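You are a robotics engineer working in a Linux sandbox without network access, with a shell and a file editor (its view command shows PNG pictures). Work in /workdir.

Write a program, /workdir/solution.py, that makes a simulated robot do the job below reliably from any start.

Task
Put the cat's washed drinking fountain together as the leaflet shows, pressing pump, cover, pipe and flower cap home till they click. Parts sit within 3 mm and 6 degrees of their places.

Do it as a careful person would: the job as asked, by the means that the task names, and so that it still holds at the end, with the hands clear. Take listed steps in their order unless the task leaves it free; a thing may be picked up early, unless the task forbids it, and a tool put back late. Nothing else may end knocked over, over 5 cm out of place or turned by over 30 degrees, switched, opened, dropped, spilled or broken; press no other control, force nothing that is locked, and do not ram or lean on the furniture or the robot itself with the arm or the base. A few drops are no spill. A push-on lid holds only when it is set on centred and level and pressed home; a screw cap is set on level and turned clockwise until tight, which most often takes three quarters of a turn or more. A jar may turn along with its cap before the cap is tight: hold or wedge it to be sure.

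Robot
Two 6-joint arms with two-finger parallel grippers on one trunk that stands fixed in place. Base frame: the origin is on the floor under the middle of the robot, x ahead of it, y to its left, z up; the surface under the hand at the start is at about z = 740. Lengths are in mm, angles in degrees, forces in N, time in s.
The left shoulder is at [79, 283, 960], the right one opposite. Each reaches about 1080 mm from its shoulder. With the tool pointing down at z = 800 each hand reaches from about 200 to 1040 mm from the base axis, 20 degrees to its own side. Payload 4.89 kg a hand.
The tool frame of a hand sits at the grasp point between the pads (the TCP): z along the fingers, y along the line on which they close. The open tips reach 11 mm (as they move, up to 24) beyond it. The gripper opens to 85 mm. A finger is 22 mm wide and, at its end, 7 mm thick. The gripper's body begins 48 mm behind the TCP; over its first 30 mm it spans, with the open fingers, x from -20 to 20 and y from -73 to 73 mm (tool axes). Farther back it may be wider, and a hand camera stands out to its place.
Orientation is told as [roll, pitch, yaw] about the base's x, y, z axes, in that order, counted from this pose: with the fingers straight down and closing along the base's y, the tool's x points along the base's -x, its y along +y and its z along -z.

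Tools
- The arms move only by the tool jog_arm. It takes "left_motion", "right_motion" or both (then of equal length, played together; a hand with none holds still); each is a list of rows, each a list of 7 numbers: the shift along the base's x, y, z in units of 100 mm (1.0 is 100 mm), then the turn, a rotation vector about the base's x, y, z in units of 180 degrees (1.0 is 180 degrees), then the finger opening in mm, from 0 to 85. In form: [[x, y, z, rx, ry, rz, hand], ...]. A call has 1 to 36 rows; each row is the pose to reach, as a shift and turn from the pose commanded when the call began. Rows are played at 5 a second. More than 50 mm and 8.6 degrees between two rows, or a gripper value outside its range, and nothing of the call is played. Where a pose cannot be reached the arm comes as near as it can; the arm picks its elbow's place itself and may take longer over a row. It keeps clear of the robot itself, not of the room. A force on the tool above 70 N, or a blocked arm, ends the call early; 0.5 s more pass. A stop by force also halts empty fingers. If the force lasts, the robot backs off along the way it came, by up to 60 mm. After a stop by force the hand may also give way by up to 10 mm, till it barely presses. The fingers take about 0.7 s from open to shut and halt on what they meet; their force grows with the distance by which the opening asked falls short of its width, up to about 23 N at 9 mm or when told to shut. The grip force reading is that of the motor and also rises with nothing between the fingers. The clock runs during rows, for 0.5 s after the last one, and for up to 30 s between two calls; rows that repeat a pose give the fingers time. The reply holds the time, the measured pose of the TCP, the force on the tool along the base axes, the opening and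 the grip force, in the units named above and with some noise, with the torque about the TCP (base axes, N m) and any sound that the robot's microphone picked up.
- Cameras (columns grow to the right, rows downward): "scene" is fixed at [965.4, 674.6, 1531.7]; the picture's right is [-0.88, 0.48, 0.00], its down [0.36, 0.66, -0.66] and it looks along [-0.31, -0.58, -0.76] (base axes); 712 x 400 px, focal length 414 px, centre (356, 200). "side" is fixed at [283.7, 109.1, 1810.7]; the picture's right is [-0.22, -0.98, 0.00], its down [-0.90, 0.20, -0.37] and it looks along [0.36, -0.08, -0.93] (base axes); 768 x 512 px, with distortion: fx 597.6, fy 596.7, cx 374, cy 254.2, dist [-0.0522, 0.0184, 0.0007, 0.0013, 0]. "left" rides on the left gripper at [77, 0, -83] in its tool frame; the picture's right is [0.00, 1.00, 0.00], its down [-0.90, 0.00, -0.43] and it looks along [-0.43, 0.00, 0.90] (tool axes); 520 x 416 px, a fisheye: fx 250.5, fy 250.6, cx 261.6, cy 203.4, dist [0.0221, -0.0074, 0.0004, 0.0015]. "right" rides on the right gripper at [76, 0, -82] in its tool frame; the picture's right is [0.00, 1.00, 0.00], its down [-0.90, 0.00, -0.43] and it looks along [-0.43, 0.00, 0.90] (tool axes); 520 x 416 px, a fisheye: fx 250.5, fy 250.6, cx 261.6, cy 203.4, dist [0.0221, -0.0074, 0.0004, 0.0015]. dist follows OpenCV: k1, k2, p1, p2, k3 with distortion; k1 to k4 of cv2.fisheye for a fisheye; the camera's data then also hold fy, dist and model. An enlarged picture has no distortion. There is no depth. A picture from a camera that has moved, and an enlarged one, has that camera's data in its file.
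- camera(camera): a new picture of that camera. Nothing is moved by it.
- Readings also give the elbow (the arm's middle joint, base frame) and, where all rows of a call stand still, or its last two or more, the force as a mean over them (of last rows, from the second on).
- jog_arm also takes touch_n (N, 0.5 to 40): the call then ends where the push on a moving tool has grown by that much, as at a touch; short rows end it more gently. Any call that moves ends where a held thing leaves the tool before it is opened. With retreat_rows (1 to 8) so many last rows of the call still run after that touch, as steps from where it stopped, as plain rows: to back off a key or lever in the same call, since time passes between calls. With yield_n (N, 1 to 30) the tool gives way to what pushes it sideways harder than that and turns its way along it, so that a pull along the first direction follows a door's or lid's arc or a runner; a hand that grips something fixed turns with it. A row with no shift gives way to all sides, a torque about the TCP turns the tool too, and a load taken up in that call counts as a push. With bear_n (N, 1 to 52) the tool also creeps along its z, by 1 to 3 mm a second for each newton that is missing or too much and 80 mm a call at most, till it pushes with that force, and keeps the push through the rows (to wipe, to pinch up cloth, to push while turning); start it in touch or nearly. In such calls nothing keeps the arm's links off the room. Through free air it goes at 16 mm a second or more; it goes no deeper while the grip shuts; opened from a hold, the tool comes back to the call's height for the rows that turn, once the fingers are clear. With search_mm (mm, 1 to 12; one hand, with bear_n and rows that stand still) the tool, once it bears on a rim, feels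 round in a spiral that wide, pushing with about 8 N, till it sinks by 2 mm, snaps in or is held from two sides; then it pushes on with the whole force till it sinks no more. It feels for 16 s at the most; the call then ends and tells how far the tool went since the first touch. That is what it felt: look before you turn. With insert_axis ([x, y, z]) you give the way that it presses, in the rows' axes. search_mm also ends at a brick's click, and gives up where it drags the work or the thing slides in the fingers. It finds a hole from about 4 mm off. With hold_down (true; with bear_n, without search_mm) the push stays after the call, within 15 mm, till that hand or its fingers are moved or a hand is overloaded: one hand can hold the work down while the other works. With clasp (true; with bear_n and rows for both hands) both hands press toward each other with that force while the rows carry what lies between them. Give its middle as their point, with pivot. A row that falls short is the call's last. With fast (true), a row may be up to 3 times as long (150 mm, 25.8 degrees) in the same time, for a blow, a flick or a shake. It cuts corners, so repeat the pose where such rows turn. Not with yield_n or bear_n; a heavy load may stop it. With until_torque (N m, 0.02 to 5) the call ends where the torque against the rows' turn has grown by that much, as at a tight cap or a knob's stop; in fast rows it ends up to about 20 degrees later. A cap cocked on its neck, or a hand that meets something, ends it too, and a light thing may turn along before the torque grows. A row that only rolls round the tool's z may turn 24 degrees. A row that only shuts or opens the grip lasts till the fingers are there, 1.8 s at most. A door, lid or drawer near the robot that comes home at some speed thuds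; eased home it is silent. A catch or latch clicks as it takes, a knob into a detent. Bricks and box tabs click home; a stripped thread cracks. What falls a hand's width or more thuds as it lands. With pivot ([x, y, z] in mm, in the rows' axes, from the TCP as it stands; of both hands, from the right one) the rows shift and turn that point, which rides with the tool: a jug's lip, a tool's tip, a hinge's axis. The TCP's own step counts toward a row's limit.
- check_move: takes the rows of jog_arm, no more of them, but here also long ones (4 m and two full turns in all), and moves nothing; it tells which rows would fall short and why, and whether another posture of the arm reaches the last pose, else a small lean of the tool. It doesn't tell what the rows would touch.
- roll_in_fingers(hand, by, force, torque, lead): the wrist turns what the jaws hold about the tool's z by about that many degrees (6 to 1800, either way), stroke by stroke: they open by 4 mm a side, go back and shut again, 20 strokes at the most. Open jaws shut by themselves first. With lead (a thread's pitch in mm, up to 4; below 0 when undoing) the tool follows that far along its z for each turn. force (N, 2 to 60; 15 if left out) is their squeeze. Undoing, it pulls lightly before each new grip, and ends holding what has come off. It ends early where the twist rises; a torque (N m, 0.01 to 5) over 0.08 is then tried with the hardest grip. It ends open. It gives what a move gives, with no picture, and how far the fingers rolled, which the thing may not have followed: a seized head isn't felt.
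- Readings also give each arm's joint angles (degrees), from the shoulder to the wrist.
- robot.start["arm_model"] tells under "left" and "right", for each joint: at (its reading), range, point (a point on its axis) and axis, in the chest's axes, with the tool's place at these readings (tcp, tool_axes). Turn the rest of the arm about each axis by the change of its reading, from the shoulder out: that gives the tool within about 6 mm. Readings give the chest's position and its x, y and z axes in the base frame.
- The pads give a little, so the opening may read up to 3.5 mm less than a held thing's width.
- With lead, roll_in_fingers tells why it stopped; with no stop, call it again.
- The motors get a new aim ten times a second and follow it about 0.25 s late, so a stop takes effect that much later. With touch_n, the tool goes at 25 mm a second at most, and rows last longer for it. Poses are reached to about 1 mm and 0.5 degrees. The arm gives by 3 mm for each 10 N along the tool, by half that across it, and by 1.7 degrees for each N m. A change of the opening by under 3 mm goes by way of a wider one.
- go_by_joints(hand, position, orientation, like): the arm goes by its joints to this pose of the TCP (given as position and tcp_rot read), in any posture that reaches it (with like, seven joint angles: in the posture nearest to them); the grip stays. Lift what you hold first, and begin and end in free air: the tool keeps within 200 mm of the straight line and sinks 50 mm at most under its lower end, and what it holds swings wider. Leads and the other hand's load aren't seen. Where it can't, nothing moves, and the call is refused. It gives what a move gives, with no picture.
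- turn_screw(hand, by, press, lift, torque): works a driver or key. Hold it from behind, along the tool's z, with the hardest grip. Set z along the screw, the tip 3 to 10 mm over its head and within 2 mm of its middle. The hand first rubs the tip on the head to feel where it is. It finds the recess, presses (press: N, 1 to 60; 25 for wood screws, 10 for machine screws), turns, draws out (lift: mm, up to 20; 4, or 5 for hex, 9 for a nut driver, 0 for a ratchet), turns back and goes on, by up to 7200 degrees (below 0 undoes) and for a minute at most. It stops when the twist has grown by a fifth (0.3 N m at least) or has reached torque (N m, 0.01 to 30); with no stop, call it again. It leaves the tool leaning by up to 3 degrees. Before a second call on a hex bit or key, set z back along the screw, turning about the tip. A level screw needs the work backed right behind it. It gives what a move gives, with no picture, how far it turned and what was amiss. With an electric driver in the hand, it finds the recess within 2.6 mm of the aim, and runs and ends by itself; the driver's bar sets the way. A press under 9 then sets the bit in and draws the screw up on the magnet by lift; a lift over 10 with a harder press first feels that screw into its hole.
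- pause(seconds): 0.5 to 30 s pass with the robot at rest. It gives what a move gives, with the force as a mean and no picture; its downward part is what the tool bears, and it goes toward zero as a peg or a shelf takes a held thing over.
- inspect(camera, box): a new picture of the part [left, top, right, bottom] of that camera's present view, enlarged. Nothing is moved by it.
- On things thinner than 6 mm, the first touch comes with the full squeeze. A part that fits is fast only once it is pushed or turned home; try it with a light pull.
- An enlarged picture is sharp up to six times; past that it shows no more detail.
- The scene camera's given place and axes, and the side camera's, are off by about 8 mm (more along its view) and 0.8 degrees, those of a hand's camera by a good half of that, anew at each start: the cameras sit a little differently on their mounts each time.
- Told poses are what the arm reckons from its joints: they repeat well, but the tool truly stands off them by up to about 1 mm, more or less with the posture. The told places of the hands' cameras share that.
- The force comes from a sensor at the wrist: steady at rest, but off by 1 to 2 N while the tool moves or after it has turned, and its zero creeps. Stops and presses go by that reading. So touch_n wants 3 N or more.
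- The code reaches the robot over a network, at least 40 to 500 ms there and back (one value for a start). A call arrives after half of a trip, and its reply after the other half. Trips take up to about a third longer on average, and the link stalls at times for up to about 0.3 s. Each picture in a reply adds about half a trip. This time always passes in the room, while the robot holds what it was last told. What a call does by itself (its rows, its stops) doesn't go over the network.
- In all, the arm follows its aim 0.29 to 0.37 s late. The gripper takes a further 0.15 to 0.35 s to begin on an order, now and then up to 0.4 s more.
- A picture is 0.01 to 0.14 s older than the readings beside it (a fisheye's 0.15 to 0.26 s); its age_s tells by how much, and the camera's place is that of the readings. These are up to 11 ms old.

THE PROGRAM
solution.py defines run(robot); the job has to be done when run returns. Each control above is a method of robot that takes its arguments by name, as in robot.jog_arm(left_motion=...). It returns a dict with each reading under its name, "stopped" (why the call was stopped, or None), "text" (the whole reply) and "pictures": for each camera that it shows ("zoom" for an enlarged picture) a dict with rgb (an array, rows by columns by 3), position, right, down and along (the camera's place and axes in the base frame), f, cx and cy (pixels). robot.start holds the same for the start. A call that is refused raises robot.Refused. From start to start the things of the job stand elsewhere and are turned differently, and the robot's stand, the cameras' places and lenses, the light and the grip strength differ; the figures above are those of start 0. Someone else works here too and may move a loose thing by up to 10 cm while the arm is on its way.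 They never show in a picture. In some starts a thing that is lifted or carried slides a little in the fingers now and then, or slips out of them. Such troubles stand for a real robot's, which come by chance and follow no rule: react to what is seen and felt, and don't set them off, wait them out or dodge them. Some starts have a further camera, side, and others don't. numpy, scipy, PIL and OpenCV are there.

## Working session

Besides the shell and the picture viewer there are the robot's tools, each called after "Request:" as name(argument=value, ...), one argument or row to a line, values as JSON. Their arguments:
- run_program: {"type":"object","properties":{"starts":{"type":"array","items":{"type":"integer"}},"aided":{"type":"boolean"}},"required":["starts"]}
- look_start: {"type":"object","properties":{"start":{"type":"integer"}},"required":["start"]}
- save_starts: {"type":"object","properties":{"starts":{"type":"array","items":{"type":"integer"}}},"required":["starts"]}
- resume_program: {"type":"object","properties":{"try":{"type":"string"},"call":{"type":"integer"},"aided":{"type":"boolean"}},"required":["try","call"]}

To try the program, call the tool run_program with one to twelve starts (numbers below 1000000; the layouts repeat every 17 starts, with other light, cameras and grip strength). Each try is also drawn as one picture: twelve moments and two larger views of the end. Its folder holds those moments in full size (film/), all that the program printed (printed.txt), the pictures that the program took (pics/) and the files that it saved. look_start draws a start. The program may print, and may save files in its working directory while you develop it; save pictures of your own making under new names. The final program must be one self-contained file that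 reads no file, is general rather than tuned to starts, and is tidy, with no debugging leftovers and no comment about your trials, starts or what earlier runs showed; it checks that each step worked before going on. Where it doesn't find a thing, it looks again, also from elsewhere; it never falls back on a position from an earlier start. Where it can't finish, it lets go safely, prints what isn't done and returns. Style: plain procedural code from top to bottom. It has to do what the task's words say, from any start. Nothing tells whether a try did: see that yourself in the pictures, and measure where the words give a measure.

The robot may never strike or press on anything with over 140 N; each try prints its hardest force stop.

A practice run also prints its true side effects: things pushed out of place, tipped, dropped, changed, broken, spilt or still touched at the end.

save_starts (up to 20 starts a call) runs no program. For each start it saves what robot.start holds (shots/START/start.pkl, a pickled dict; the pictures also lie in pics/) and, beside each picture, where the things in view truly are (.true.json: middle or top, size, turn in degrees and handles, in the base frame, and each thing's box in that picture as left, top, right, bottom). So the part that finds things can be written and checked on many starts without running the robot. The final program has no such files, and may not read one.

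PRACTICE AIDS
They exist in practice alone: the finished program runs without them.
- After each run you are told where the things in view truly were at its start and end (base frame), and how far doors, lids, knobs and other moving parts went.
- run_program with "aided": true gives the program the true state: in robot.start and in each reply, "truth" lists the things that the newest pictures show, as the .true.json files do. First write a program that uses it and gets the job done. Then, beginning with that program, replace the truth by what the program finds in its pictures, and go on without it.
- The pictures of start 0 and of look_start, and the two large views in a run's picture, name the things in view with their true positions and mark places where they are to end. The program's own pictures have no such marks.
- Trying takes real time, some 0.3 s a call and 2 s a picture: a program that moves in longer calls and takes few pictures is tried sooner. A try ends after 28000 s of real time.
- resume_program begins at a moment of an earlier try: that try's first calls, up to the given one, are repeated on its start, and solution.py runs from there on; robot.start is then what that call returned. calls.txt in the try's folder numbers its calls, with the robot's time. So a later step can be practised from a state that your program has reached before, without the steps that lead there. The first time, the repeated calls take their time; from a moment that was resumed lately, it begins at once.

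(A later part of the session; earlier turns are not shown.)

```bash
cd /workdir; wc -l src/*; cat tools/build.sh; ls runs | tail -20
```

```text
  105 src/1_geometry.py
  162 src/2_shapes.py
  305 src/3_vision.py
  122 src/4_find.py
  233 src/5_motion.py
  184 src/6_plan.py
  465 src/7_work.py
   56 src/base.py
   55 src/collect1.py
   41 src/collect2.py
   75 src/hooks.py
 1803 total
#!/bin/bash
# build.sh [final | path/to/checkpoint.pkl]
cd /workdir
if [ "$1" = final ]; then python tools/final.py; exit; fi
cat src/[1-9]_*.py src/hooks.py > solution.py
if [ -n "$1" ]; then echo "_RESUME = '$(base64 -w0 $1)'" >> solution.py; fi
python -c "import ast;ast.parse(open('/workdir/solution.py').read())"
029_start1
029_start12
029_start16
029_start3
029_start5
029_start7
030_start15
031_start15
032_start15
032_start5
033_start15
033_start5
034_start15
035_start15
036_start11
036_start15
036_start3
037_start15
038_start15
039_start15
```

```bash
cd /workdir; cat src/1_geometry.py src/2_shapes.py
```

```text
"""Puts the cat's drinking fountain together in the order of its leaflet.

Every part is known by its edges. Fitting those edges to enlarged pictures of the hand cameras
gives the pose of a part on the table, in the fingers and in the fountain.
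Lengths are in mm, angles in degrees, forces in N; a pose is a 4 x 4 matrix.
"""
import re

import cv2
import numpy as np
from scipy import ndimage
from scipy.spatial.transform import Rotation

HANDS = ("left", "right")
UP = np.array([0.0, 0.0, 1.0])
DOWN_AXES = np.diag([-1.0, 1.0, -1.0])
TABLE_Z = 740.0
TRAVEL_Z = TABLE_Z + 200
BOARD_SIZE = np.array([790.0, 310.0, 12.0])


# ---------------------------------------------------------------- geometry

def unit(vectors):
    vectors = np.asarray(vectors, float)
    return vectors / np.maximum(np.linalg.norm(vectors, axis=-1, keepdims=True), 1e-12)


def wrap(angle, period=360.0):
    return (angle + period / 2) % period - period / 2


def heading(vector):
    return np.degrees(np.arctan2(vector[1], vector[0]))


def toward(angle):
    return np.array([np.cos(np.radians(angle)), np.sin(np.radians(angle)), 0.0])


def angle_between(a, b):
    return np.degrees(np.arccos(np.clip(unit(a) @ unit(b), -1, 1)))


def turn(vector):
    return cv2.Rodrigues(np.radians(np.asarray(vector, float)))[0]


def turn_vector(axes):
    return Rotation.from_matrix(axes).as_rotvec(degrees=True)


def swing(start, end):
    """The shortest turn that takes one direction into another."""
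    side = np.cross(start, end)
    if np.linalg.norm(side) < 1e-9:
        side = np.cross(start, [0.6, 0.8, 0.1])
    return unit(side) * angle_between(start, end)


def frame(position=(0, 0, 0), axes=np.eye(3)):
    pose = np.eye(4)
    pose[:3, :3], pose[:3, 3] = axes, position
    return pose


def inverse(pose):
    return frame(-pose[:3, :3].T @ pose[:3, 3], pose[:3, :3].T)


def carry(pose, points):
    return np.asarray(points, float) @ pose[:3, :3].T + pose[:3, 3]


def shifted(pose, shift):
    return frame(pose[:3, 3] + shift, pose[:3, :3])


def turned_about(pose, point, vector):
    axes = turn(vector)
    return frame(point - axes @ point, axes) @ pose


def tilt_of(pose):
    return angle_between(pose[:3, 2], UP)


def standing(position, like):
    """An upright pose with the spin of another."""
    return frame(position, turn(swing(like[:3, 2], UP)) @ like[:3, :3])


def tool_axes(yaw, lean=(0, 0, 0)):
    return turn(lean) @ turn([0, 0, yaw]) @ DOWN_AXES


def yaw_and_lean(tool):
    lean = swing(UP, -tool[:3, 2])
    return heading(-turn(-lean) @ tool[:3, 0]), lean


def grid(xs, ys, z):
    x, y = np.meshgrid(xs, ys)
    return np.stack([x, y, np.full(x.shape, float(z))], -1)


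# ---------------------------------------------------------------- the parts

def circle(radius, z, count, centre=(0, 0)):
    """Points and tangents, side by side, round a level circle."""
    a = (np.arange(count) + 0.5) * 2 * np.pi / count
    return np.column_stack([centre[0] + radius * np.cos(a), centre[1] + radius * np.sin(a),
                            0 * a + z, -np.sin(a), np.cos(a), 0 * a])


def trace(corners, spacing):
    """Points and tangents along a chain of straight lines."""
    rows = []
    for a, b in zip(np.array(corners[:-1], float), np.array(corners[1:], float)):
        count = max(1, round(np.linalg.norm(b - a) / spacing))
        rows += [np.r_[a + (b - a) * (i + 0.5) / count, unit(b - a)] for i in range(count)]
    return np.array(rows)


def all_round(edges, count):
    turns = [turn([0, 0, 360 * i / count]).T for i in range(count)]
    return np.vstack([np.hstack([edges[:, :3] @ t, edges[:, 3:] @ t]) for t in turns])


def blade(half):
    """The outline of a leaf or petal, from one half of it."""
    return trace([(x, y, 2.0) for x, y in half] + [(x, -y, 2.0) for x, y in half[::-1]], 2.0)


def shape(profile, hue=None, marks=np.zeros((0, 6)), period=0, unseen=()):
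    """A turned part: (radius, height) corners from below, round the outside and in at the top.

    Marks are edges that aren't round; they repeat every period degrees. A coloured part has
    a hue: the least and greatest angle and the least saturation.
    """
    profile = np.array(profile, float)
    rings = [circle(r, z, int(np.clip(r * 4, 24, 90)))
             for r, z in dict.fromkeys(map(tuple, profile)) if r > 0 and (r, z) not in unseen]
    edges = np.vstack(rings + [marks])
    walls = [circle(r, z, int(4 + 1.3 * r)) for r, _, z, *_ in trace([(r, 0, z) for r, z in profile], 4.5)]
    return {"profile": profile, "edges": edges, "skin": np.vstack(walls + [edges])[:, :3], "hue": hue,
            "period": period, "radius": np.hypot(edges[:, 0], edges[:, 1]).max(), "height": profile[:, 1].max()}


POCKET_RADIUS = 45.8
POCKET_DOTS = [(0, 0)] + [8 * toward(a)[:2] for a in range(0, 360, 60)] \
    + [16 * toward(a)[:2] for a in range(0, 360, 30)]
POCKET = np.vstack([circle(1.75, 3.2, 4, (x, y + POCKET_RADIUS)) for x, y in POCKET_DOTS]
                   + [circle(26.3, 8.0, 30, (0, POCKET_RADIUS))])
VANE = np.vstack([trace([(3, 0.75, 25.7), (10.6, 0.75, 25.7), (10.6, -0.75, 25.7), (3, -0.75, 25.7)], 1.3),
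                  trace([(10.6, 0.75, 19.0), (10.6, 0.75, 25.7)], 2.2),
                  trace([(10.6, -0.75, 19.0), (10.6, -0.75, 25.7)], 2.2)])
HUB = [(10.3, 0), (13.0, 0), (13.0, 13.9), (9.43, 13.9), (9.43, 0.8), (10.3, 0)]

SHAPES = {
    "bowl": shape([(0, 0), (83.4, 0), (84.85, 2.2), (84.85, 69.9), (83.45, 72), (81.65, 72), (80.25, 70.1),
                   (80.25, 50.1), (73.75, 50.1), (73.75, 47.5), (80.25, 47.5), (80.25, 6.1), (23.9, 6.1),
                   (23.9, 9.8), (21.6, 9.8), (20.4, 8.0), (20.4, 6.1), (0, 6.1)]),
    "motor": shape([(0, 0), (19, 0), (19.95, 1), (19.95, 22), (16.55, 22), (16.55, 25), (15.55, 26), (8, 26),
                    (7, 25), (7, 8), (0, 8)], unseen=[(7, 8)]),
    "impeller": shape([(0, 0), (5.4, 0), (6.2, 0.8), (6.2, 17.5), (10.95, 17.5), (10.95, 19), (3, 19), (3, 25.8),
                       (0, 25.8)], (8, 42, 0.56), all_round(VANE, 8), 45, unseen=[(3, 19)]),
    "cover": shape([(3.4, 14), (17, 14), (17, 0), (19.85, 0), (19.85, 15.1), (19.05, 15.9), (5.7, 15.9),
                    (5.7, 25.9), (4.8, 26.9), (3.4, 26.9), (3.4, 14)]),
    "sleeve": shape([(22.35, 0), (28.35, 0), (29.35, 1), (29.35, 29), (28.35, 30), (22.35, 30), (20.85, 28.5),
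                     (20.85, 1.4), (22.35, 0)], (205, 245, 0.36)),
    "pipe": shape([(6.9, 0), (8.2, 0), (9, 0.9), (9, 83.1), (8.2, 84), (6.9, 84), (6.03, 83.1), (6.03, 0.9),
                   (6.9, 0)]),
    "tray": shape([(10.5, 0), (78, 0), (79, 1), (79, 10), (75.8, 10), (75.8, 3), (13.95, 3), (13.95, 18.2),
                   (13.2, 19), (9.63, 19), (9.63, 0.9), (10.5, 0)], None, all_round(POCKET, 3), 120,
                  unseen=[(75.8, 3)]),
    "pod": shape([(0, 0), (22.1, 0), (22.9, 0.8), (22.9, 14.2), (22.1, 15), (18.7, 15), (0, 15)]),
    "lid": shape([(10.5, 0), (79.5, 0), (79.5, 5), (85.7, 5), (85.7, 12.9), (82.5, 12.9), (82.5, 8), (14.95, 8),
                  (14.95, 24.9), (13.95, 25.9), (9.58, 25.9), (9.58, 0.9), (10.5, 0)], None,
                 all_round(circle(2.4, 8.1, 8, (67.6, 0)), 24), 15),
    "collar": shape(HUB, (78, 150, 0.22), all_round(blade([(12.5, 4.2), (21.5, 9.1), (30, 9.9), (37, 5.8), (39.7, 1.2)]), 3),
                    120, unseen=[(13.0, 0)]),
    "ring": shape(HUB, None, all_round(blade([(12.6, 3.4), (20.2, 7.5), (27.7, 8.2), (33.4, 4.9), (35.6, 1)]), 6),
                  60, unseen=[(13.0, 0)]),
    "cap": shape([(0, 9), (9.3, 9), (9.3, 0), (12.95, 0), (12.95, 10.95), (10.46, 14), (2.38, 15.55), (0, 15.55)],
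                 (40, 68, 0.45)),
    "peg": shape([(0, 0), (5.5, 0), (5.5, 19), (0, 19)]),
}
REVERSIBLE = ("sleeve", "pipe")
KEYED = ("tray", "lid", "collar", "ring")
WEAKEST_FIRST = ("cover", "pipe", "motor", "cap")
ORDER = ("motor", "impeller", "cover", "sleeve", "pipe", "tray", "pod", "pod", "pod", "lid", "collar", "ring", "cap")


def middle_of(kind, pose):
    return carry(pose, [0, 0, SHAPES[kind]["height"] / 2])


def span_of(kind):
    """The radius of the ball that holds a part."""
    return np.hypot(SHAPES[kind]["radius"], SHAPES[kind]["height"] / 2)


def hidden_by(profile, points, eye):
    """Which points a turned part hides from the eye; all in the part's frame."""
    start, (dr, dz) = profile[:-1], np.diff(profile, axis=0).T
    rays = unit(eye - points)
    rise = np.where(abs(rays[:, 2:]) < 1e-4, 1e-4, rays[:, 2:])
    t0, t1 = (start[:, 1] - points[:, 2:]) / rise, dz / rise
    x0, y0 = points[:, :1] + t0 * rays[:, :1], points[:, 1:2] + t0 * rays[:, 1:2]
    x1, y1 = t1 * rays[:, :1], t1 * rays[:, 1:2]
    a = x1 * x1 + y1 * y1 - dr * dr
    b = x0 * x1 + y0 * y1 - start[:, 0] * dr
    c = x0 * x0 + y0 * y0 - start[:, 0] ** 2
    a = np.where(abs(a) < 1e-9, 1e-9, a)
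    real = b * b - a * c > 0
    root = np.sqrt(np.where(real, b * b - a * c, 0))
    hidden = np.zeros(len(points), bool)
    for s in ((-b - root) / a, (-b + root) / a):
        hidden |= (real & (s >= 0) & (s <= 1) & (t0 + s * t1 > 0.3)).any(1)
    return hidden


def outline(kind, eye, every=1):
    """The edges of a part that show from the eye, with the flanks of its outer walls."""
    profile, edges = SHAPES[kind]["profile"], [SHAPES[kind]["edges"]]
    distance = np.hypot(eye[0], eye[1])
    for (r0, z0), (r1, z1) in zip(profile[:-1], profile[1:]):
        if r0 == r1 and z1 - z0 > 5 and distance > r0 + 1:
            z = np.linspace(z0 + 1, z1 - 1, int(min((z1 - z0) / 1.2, 40)))
            for side in (-1, 1):
                x, y, _ = r0 * toward(heading(eye) + side * np.degrees(np.arccos(r0 / distance)))
                edges.append(np.column_stack([0 * z + x, 0 * z + y, z, 0 * z, 0 * z, 0 * z + 1]))
    edges = np.vstack(edges)[::every]
    return edges[~hidden_by(profile, edges[:, :3], eye)]


# ---------------------------------------------------------------- the hand

def tip_reach(opening):
    """How far the fingertips reach beyond the TCP; they swing on an arc."""
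    return np.sqrt(57.15 ** 2 - (opening / 2 - 4.9) ** 2) - 32.6


def hand_boxes(opening):
    """Fingers, knuckles and body as boxes (lowest and highest corner) in the tool frame."""
    tip, half = tip_reach(opening), opening / 2
    right = np.array([[(-11, half, tip - 19), (11, half + 7.5, tip)],
                      [(-11, half, tip - 38), (11, half + 13, tip - 19)],
                      [(-19.5, half + 3, -60), (19.5, half + 31, tip - 40)]])
    left = right[:, ::-1] * [1, -1, 1]
    left[:, :, [0, 2]] = right[:, :, [0, 2]]
    body = np.array([[(-20, -42, -78), (20, 42, -48)], [(-40, -42, -150), (40, 42, -78)]])
    return np.concatenate([right, left, body])


def hidden_by_hand(opening, points, eye):
    """Which points the hand hides from its own camera; all in the tool frame."""
    rays = points - eye
    rays = np.where(abs(rays) < 1e-6, 1e-6, rays)
    hidden = np.zeros(points.shape[:-1], bool)
    for low, high in hand_boxes(opening):
        a, b = (low - 0.8 - eye) / rays, (high + 0.8 - eye) / rays
        enters, leaves = np.minimum(a, b).max(-1), np.maximum(a, b).min(-1)
        hidden |= (enters < leaves) & (enters > 0) & (enters < 1)
    return hidden
```

```bash
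cd /workdir; cat src/5_motion.py src/hooks.py
```

```text
# ---------------------------------------------------------------- the arms

STEP = 1.2
CELL = 1.0  # The arm moves on a grid this fine.


def new_arm(start, hand):
    """An arm's dimensions from its model, and the place of its camera."""
    model = start["arm_model"][hand]
    point, across = np.array(model["point"]), np.array(model["axis"][1])
    base = np.array(start["chest position"]) + point[0] @ np.array(start["chest axes"])
    return {"base": base,
            "offset": (point[5] - point[0]) @ across,
            "upper": np.linalg.norm(np.cross(point[3] - point[1], across)),
            "fore": np.linalg.norm(np.cross(point[4] - point[3], across)),
            "wrist": abs((point[6] - point[5]) @ model["axis"][5]),
            "hand": (model["tcp"] - point[5]) @ model["tool_axes"][2],
            "rest": frame([base[0] + 370, 1.15 * base[1], TABLE_Z + 390], tool_axes(0)),
            "lens": start["pictures"][hand],
            "mount": inverse(read_tool(start, hand)) @ told_camera(start["pictures"][hand]),
            "correction": np.eye(4), "aim": read_tool(start, hand), "opening": 85.0}


def read_tool(reply, hand):
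    axes = Rotation.from_euler("xyz", reply[hand + "_tcp_rot"], degrees=True).as_matrix()
    return frame(reply[hand + "_position"], axes @ DOWN_AXES)


def tool_of(job, hand):
    return read_tool(job["reply"], hand)


def posture(arm, tool):
    """The arm's heading, its wrist's roll, its stretch (1 is straight) and its wrist's three corners."""
    centre = tool[:3, 3] - arm["hand"] * tool[:3, 2]
    out = centre - arm["base"]
    azimuth = heading(out) - np.degrees(np.arcsin(np.clip(arm["offset"] / np.hypot(out[0], out[1]), -1, 1)))
    across = toward(azimuth + 90)
    link = unit(np.cross(tool[:3, 2], across))
    roll = np.degrees(np.arctan2(link @ tool[:3, 1], -link @ tool[:3, 0]))
    bend = centre - arm["wrist"] * link
    first = bend - arm["offset"] * across
    stretch = np.linalg.norm(first - arm["base"]) / (arm["upper"] + arm["fore"])
    return azimuth, roll, stretch, np.array([centre, bend, first])


def reaches(arm, tool):
    azimuth, roll, stretch, _ = posture(arm, tool)
    return abs(roll) < 160 and 0.24 < stretch < 0.985 and abs(tool[:3, 2] @ toward(azimuth + 90)) < 0.9


def path_between(arm, start, end, pace):
    """Poses on a straight line, gentle at both ends, turning the way that the wrist's range allows."""
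    yaws, leans = [], []
    for pose in (start, end):
        (yaw, lean), (azimuth, roll, _, _) = yaw_and_lean(pose), posture(arm, pose)
        yaws.append(azimuth - roll + wrap(yaw - azimuth + roll))
        leans.append(lean)
    degrees = abs(yaws[1] - yaws[0]) + np.linalg.norm(leans[1] - leans[0])
    rows = int(max(np.linalg.norm(end[:3, 3] - start[:3, 3]) / pace, degrees / 8.4)) + 1
    shares = np.r_[np.arange(rows) + 0.5, rows] / rows
    return [frame(start[:3, 3] + (end[:3, 3] - start[:3, 3]) * s,
                  tool_axes(yaws[0] + (yaws[1] - yaws[0]) * s, leans[0] + (leans[1] - leans[0]) * s)) for s in shares]


def apart(a, b):
    """How far apart two poses are; a degree counts as 2 mm."""
    return max(np.linalg.norm(a[:3, 3] - b[:3, 3]), 2 * np.linalg.norm(turn_vector(a[:3, :3] @ b[:3, :3].T)))


def listen(job):
    """Keeps track of the joints that are fast. Where one pops, it is the weakest."""
    for sound in re.findall("snap|pop", job["reply"].get("heard") or ""):
        if sound == "snap":
            job["clicked"].add(job["pushed"])
        else:
            job["clicked"].discard(next((kind for kind in WEAKEST_FIRST if kind in job["clicked"]), None))


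def jog(job, hand, poses, **limits):
    """Plays poses as the rows of one call, and keeps track of the pose that is commanded."""
    arm = job["arms"][hand]
    start = arm["aim"]
    rows = np.round([[*(pose[:3, 3] - start[:3, 3]) / 100, *turn_vector(pose[:3, :3] @ start[:3, :3].T) / 180,
                      arm["opening"]] for pose in poses], 3)
    job["reply"] = job["robot"].jog_arm(**{hand + "_motion": rows.tolist()}, **limits)
    listen(job)
    end, here = frame(start[:3, 3] + 100 * rows[-1, :3], turn(180 * rows[-1, 3:6]) @ start[:3, :3]), tool_of(job, hand)
    trust = 1.0 if job["reply"]["stopped"] or apart(here, end) > 10 else 0.15 * (apart(start, end) > 25)
    arm["aim"] = frame(end[:3, 3] + trust * (here[:3, 3] - end[:3, 3]),
                       turn(trust * turn_vector(here[:3, :3] @ end[:3, :3].T)) @ end[:3, :3])
    return job["reply"]


def centre_aim(job, hand):
    """Puts the commanded pose in the middle of a cell of the grid on which the arm moves.

    Near a cell's border, a step up or down may throw the hand sideways by a whole cell.
    """
    arm, start = job["arms"][hand], job["arms"][hand]["aim"]
    strays, places = [], []
    for i in range(12):
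        offset = 0.61 * CELL * np.sqrt((i + 0.5) / 12) * toward(137.5 * i) + 2 * CELL * (1 - i % 2) * UP
        strays.append(jog(job, hand, [shifted(start, offset)] * 2)[hand + "_position"] - arm["aim"][:3, 3])
    arm["aim"] = shifted(arm["aim"], np.mean(strays, 0))
    for rise in (2, -2, 2, -2, 2, -2):
        places.append(tool_of(job, hand)[:3, 3] * [1, 1, 0])
        jog(job, hand, [frame(np.mean(places, 0) + (arm["aim"][2, 3] + rise * CELL) * UP, arm["aim"][:3, :3])] * 2)
    note('centred', np.mean(strays, 0), np.std(places, 0), tool_of(job, hand)[:3, 3] - arm['aim'][:3, 3])  #DBG


def move(job, hand, *stops, pace=47):
    """Takes the hand through free air from stop to stop."""
    arm, ahead, shortfalls = job["arms"][hand], list(stops), 0
    while ahead:
        here = arm["aim"]
        legs = [path_between(arm, a, b, pace) for a, b in zip([here] + ahead, ahead)]
        poses = [pose for leg in legs for pose in leg] + [ahead[-1]]
        count = min(len(poses), 36)
        turns = [np.linalg.norm(turn_vector(pose[:3, :3] @ here[:3, :3].T)) for pose in poses[:count]]
        count = next((i for i, degrees in enumerate(turns) if degrees > 170), count)
        if jog(job, hand, poses[:count])["stopped"]:
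            raise RuntimeError(f"the {hand} arm was stopped: {job['reply']['stopped']}")
        done = int((np.cumsum([len(leg) for leg in legs]) <= count).sum())
        if apart(tool_of(job, hand), poses[count - 1]) > 5:
            done, shortfalls = min(done, len(ahead) - 1), shortfalls + 1
        if shortfalls > 1:
            raise RuntimeError(f"the {hand} arm fell short of its pose")
        ahead = ahead[done:]


def set_fingers(job, hand, opening, rows=3):
    job["arms"][hand]["opening"] = float(np.clip(opening, 0, 85))
    return jog(job, hand, [job["arms"][hand]["aim"]] * rows)[hand + "_gripper_width"]


def hand_view(job, hand, picture):
    arm, told = job["arms"][hand], told_camera(picture)
    return new_view(picture, told @ arm["correction"], told @ inverse(arm["mount"]),
                    job["reply"][hand + "_gripper_width"])


def look_wide(job, hand):
    return hand_view(job, hand, job["robot"].camera(camera=hand)["pictures"][hand])


def look_at(job, hand, point, radius):
    """An enlarged picture of a ball round a point, from where the hand is."""
    arm = job["arms"][hand]
    local = carry(inverse(tool_of(job, hand) @ arm["mount"] @ arm["correction"]), point)
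    size = np.array(arm["lens"]["rgb"].shape[1::-1])
    centre = np.clip(lens_pixels(arm["lens"], local), 45, size - 45)
    half = max(arm["lens"]["f"] * np.arcsin(min(radius / np.linalg.norm(local), 0.75)), 38)
    box = np.r_[np.maximum(centre - half, 0), np.minimum(centre + half, size)]
    reply = job["robot"].inspect(camera=hand, box=[int(v) for v in box])
    return dict(hand_view(job, hand, reply["pictures"]["zoom"]), aim=point)


def vantage(arm, point, distance, yaw=0.0, pitch=0.0, roll=0.0):
    """A tool pose whose camera looks at a point, leaning as far as the arm's reach demands."""
    azimuth = posture(arm, frame(point, DOWN_AXES))[0]
    aim = carry(arm["mount"], [0, -0.15 * distance, distance])
    for extra in sorted(range(-50, 30, 5), key=abs):
        axes = turn((pitch + extra) * toward(azimuth + 90)) @ tool_axes(azimuth + yaw, roll * toward(azimuth))
        pose = frame(point - axes @ aim, axes)
        if reaches(arm, pose) and posture(arm, pose)[2] < 0.97:
            return pose
    raise RuntimeError("a place to look from is out of reach")


def raised(tool):
    return shifted(tool, max(TRAVEL_Z - tool[2, 3], 0) * UP)


def park(job, hand):
    here, rest = tool_of(job, hand), job["arms"][hand]["rest"]
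    if np.linalg.norm(here[:3, 3] - rest[:3, 3]) > 20:
        move(job, hand, raised(here), rest)


def travel(job, hand, *stops):
    """Parks the other hand, and goes up and over everything to the stops."""
    park(job, HANDS[hand == "left"])
    job["hand"] = hand
    here = tool_of(job, hand)
    ends = [raised(pose) for pose in (here, stops[0]) if pose[2, 3] < TRAVEL_Z - 5]
    move(job, hand, *ends, *stops)


def settle(job, hand, goal):
    """Comes down onto a pose in short hops, since the joints stick at smaller steps, till it is met."""
    aside = 4 * toward(posture(job["arms"][hand], goal)[0] + 90)
    aim = goal
    for _ in range(3):
        over = shifted(aim, 9 * UP + aside)
        path = path_between(job["arms"][hand], job["arms"][hand]["aim"], over, 20)
        jog(job, hand, path + [over, shifted(aim, 3 * UP), aim, aim])
        miss = (goal[:3, 3] - tool_of(job, hand)[:3, 3]) * [1, 1, 0]
        note('settle', miss, turn_vector(goal[:3, :3] @ tool_of(job, hand)[:3, :3].T))  #DBG
        if np.linalg.norm(miss) < 0.4:
            break
        aim = shifted(job["arms"][hand]["aim"], 0.9 * miss)


def feel_along(job, hand, way, distance, pace, force):
    """Goes that far along a way at a steady pace (mm a row); tells whether it met something."""
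    start, rows = job["arms"][hand]["aim"], int(np.clip(distance / pace + 1, 1, 34))
    shares = np.r_[np.arange(rows) + 0.5, rows, rows] / rows
    return bool(jog(job, hand, [shifted(start, way * distance * s) for s in shares], touch_n=force)["stopped"])


def ease_down(job, hand, depth, force, side_force, way=-UP):
    """Goes down in short steps, each felt at rest, and steps back from a side force.

    It ends at that depth, at a sound or at that force, and gives the depth that it reached.
    """
    arm, steps, done = job["arms"][hand], round(depth / STEP), 0
    zero, aside = np.array(jog(job, hand, [arm["aim"]] * 3)[hand + "_force"]), np.zeros(3)
    trace_ = []  #DBG
    for _ in range(steps + 18):
        onward = 1 if np.linalg.norm(aside) < side_force else -1
        if done + onward > steps:
            break
        giving = np.clip((0.12 if onward > 0 else 0.27) * aside, -0.6, 0.6)
        reply = jog(job, hand, [shifted(arm["aim"], onward * depth / steps * way + giving)] * 3)
        push = reply[hand + "_force"] - zero
        done, aside = done + onward, push * [1, 1, 0]
        trace_.append('%d:%.1f/%.1f/%.1f@%.1f' % (done, *push @ turn([0, 0, posture(arm, arm['aim'])[0]]), reply[hand + '_position'][2] % 100))  #DBG
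        if reply.get("heard") or reply["stopped"] or push[2] > force:
            break
    note('ease', job['pushed'], *trace_, job['reply'].get('heard') or '')  #DBG
    return depth * done / steps


# ---------------------------------------------------------------- practice hooks (not in the final program)
import pickle, time, traceback, os, base64
np.set_printoptions(precision=2, suppress=True, linewidth=200)
_LOG = open('log.txt', 'w'); _STATE = {'t': 0, 'calls': 0, 'shots': [], 'truth': None}
_RESUME = None


def note(*a):
    if isinstance(a[0], str) and a[0] == 'cand': return
    print(f"[{_STATE['calls']} {_STATE['t']:.0f}s]", *[np.round(x, 2) if isinstance(x, float) else x for x in a], file=_LOG, flush=True)


def snapshot(view, items, text):
    im = view['picture']['rgb'][:, :, ::-1].copy()
    for kind, pose in items:
        for u in shown_edges(view, kind, pose, every=3)[1]:
            cv2.circle(im, (int((u[0] - .5) * 16), int((u[1] - .5) * 16)), 14, (0, 0, 255), -1, cv2.LINE_AA, 4)
    text = f"{_STATE['calls']} {text}"
    cv2.putText(im, text, (4, 26), 0, 0.9, (0, 0, 0), 5); cv2.putText(im, text, (4, 26), 0, 0.9, (0, 255, 255), 2)
    n = len(_STATE['shots']); _STATE['shots'].append(text)
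    cv2.imwrite(f"s{n:03d}_{text.split()[1]}.jpg", im, [1, 88])
    p = dict(view['picture']); p['rgb'] = cv2.imencode('.png', p['rgb'])[1]
    pickle.dump(({**{k: view.get(k) for k in ('camera', 'tool', 'opening', 'aim')}, 'picture': p}, items, text), open(f"s{n:03d}.pkl", 'wb'))


def checkpoint(job, name):
    keep = {k: v for k, v in job.items() if k not in ('robot', 'reply')}
    keep['arms'] = {h: {k: v for k, v in a.items() if k in ('correction', 'opening')} for h, a in job['arms'].items()}
    pickle.dump(keep, open(f"ck_{_STATE['calls']}_{name}.pkl", 'wb'))
    note('checkpoint', name)
    if _STATE['truth']:
        B = [t for t in _STATE['truth'] if 'bowl' in t['name']]
        for t in _STATE['truth']:
            if name in t['name'] or name == 'setback' or (name == 'survey' and 'bowl' in t['name']): note('  truth', t['name'], t['centre'], t['foot_top_z'], 'tilt', t['tilt'], 'yaw', t['yaw'], 'bowl', B and B[0]['centre'])


def restore(job):
    if _RESUME is None: return False
    keep = pickle.loads(base64.b64decode(_RESUME))
    for h, a in keep.pop('arms').items(): job['arms'][h].update(a)
    job.update(keep)
    return True


class _Spy:
    def __init__(self, robot):
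        self._r = robot; self.start = robot.start; self.Refused = robot.Refused
        if _RESUME: self.start = dict(robot.start, pictures={h: robot.camera(camera=h)['pictures'][h] for h in HANDS})
    def __getattr__(self, name):
        def call(**kw):
            _STATE['calls'] += 1
            r = getattr(self._r, name)(**kw)
            _STATE['t'] = r.get('time', _STATE['t'])
            if r.get('truth'): _STATE['truth'] = r['truth']
            extra = {k: v for k, v in kw.items() if not k.endswith('_motion')}
            odd = {k: v for k, v in r.items() if not k.startswith(('left', 'right', 'chest', 'stopped in')) and k not in ('time', 'text', 'pictures', 'truth', 'arm_model') and v}
            if odd.get('stopped'): odd['stopped'] = odd['stopped'][:70]
            if name != 'jog_arm' and odd: note('   ' + name, odd)
            if name == 'jog_arm' and odd:
                h = 'left' if 'left_motion' in kw else 'right'
                note('   jog', extra, 'F', r[h + '_force'], 'w', r[h + '_gripper_width'], 'z', r[h + '_position'][2], odd)
            return r
        return call


_run = run
def run(robot):
    t0 = time.process_time()
    try:
        _run(_Spy(robot))
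    except Exception:
        note(traceback.format_exc()); print(traceback.format_exc()[-120:])
    print('sim', _STATE['t'], 'cpu', round(time.process_time() - t0), 'calls', _STATE['calls'])
```

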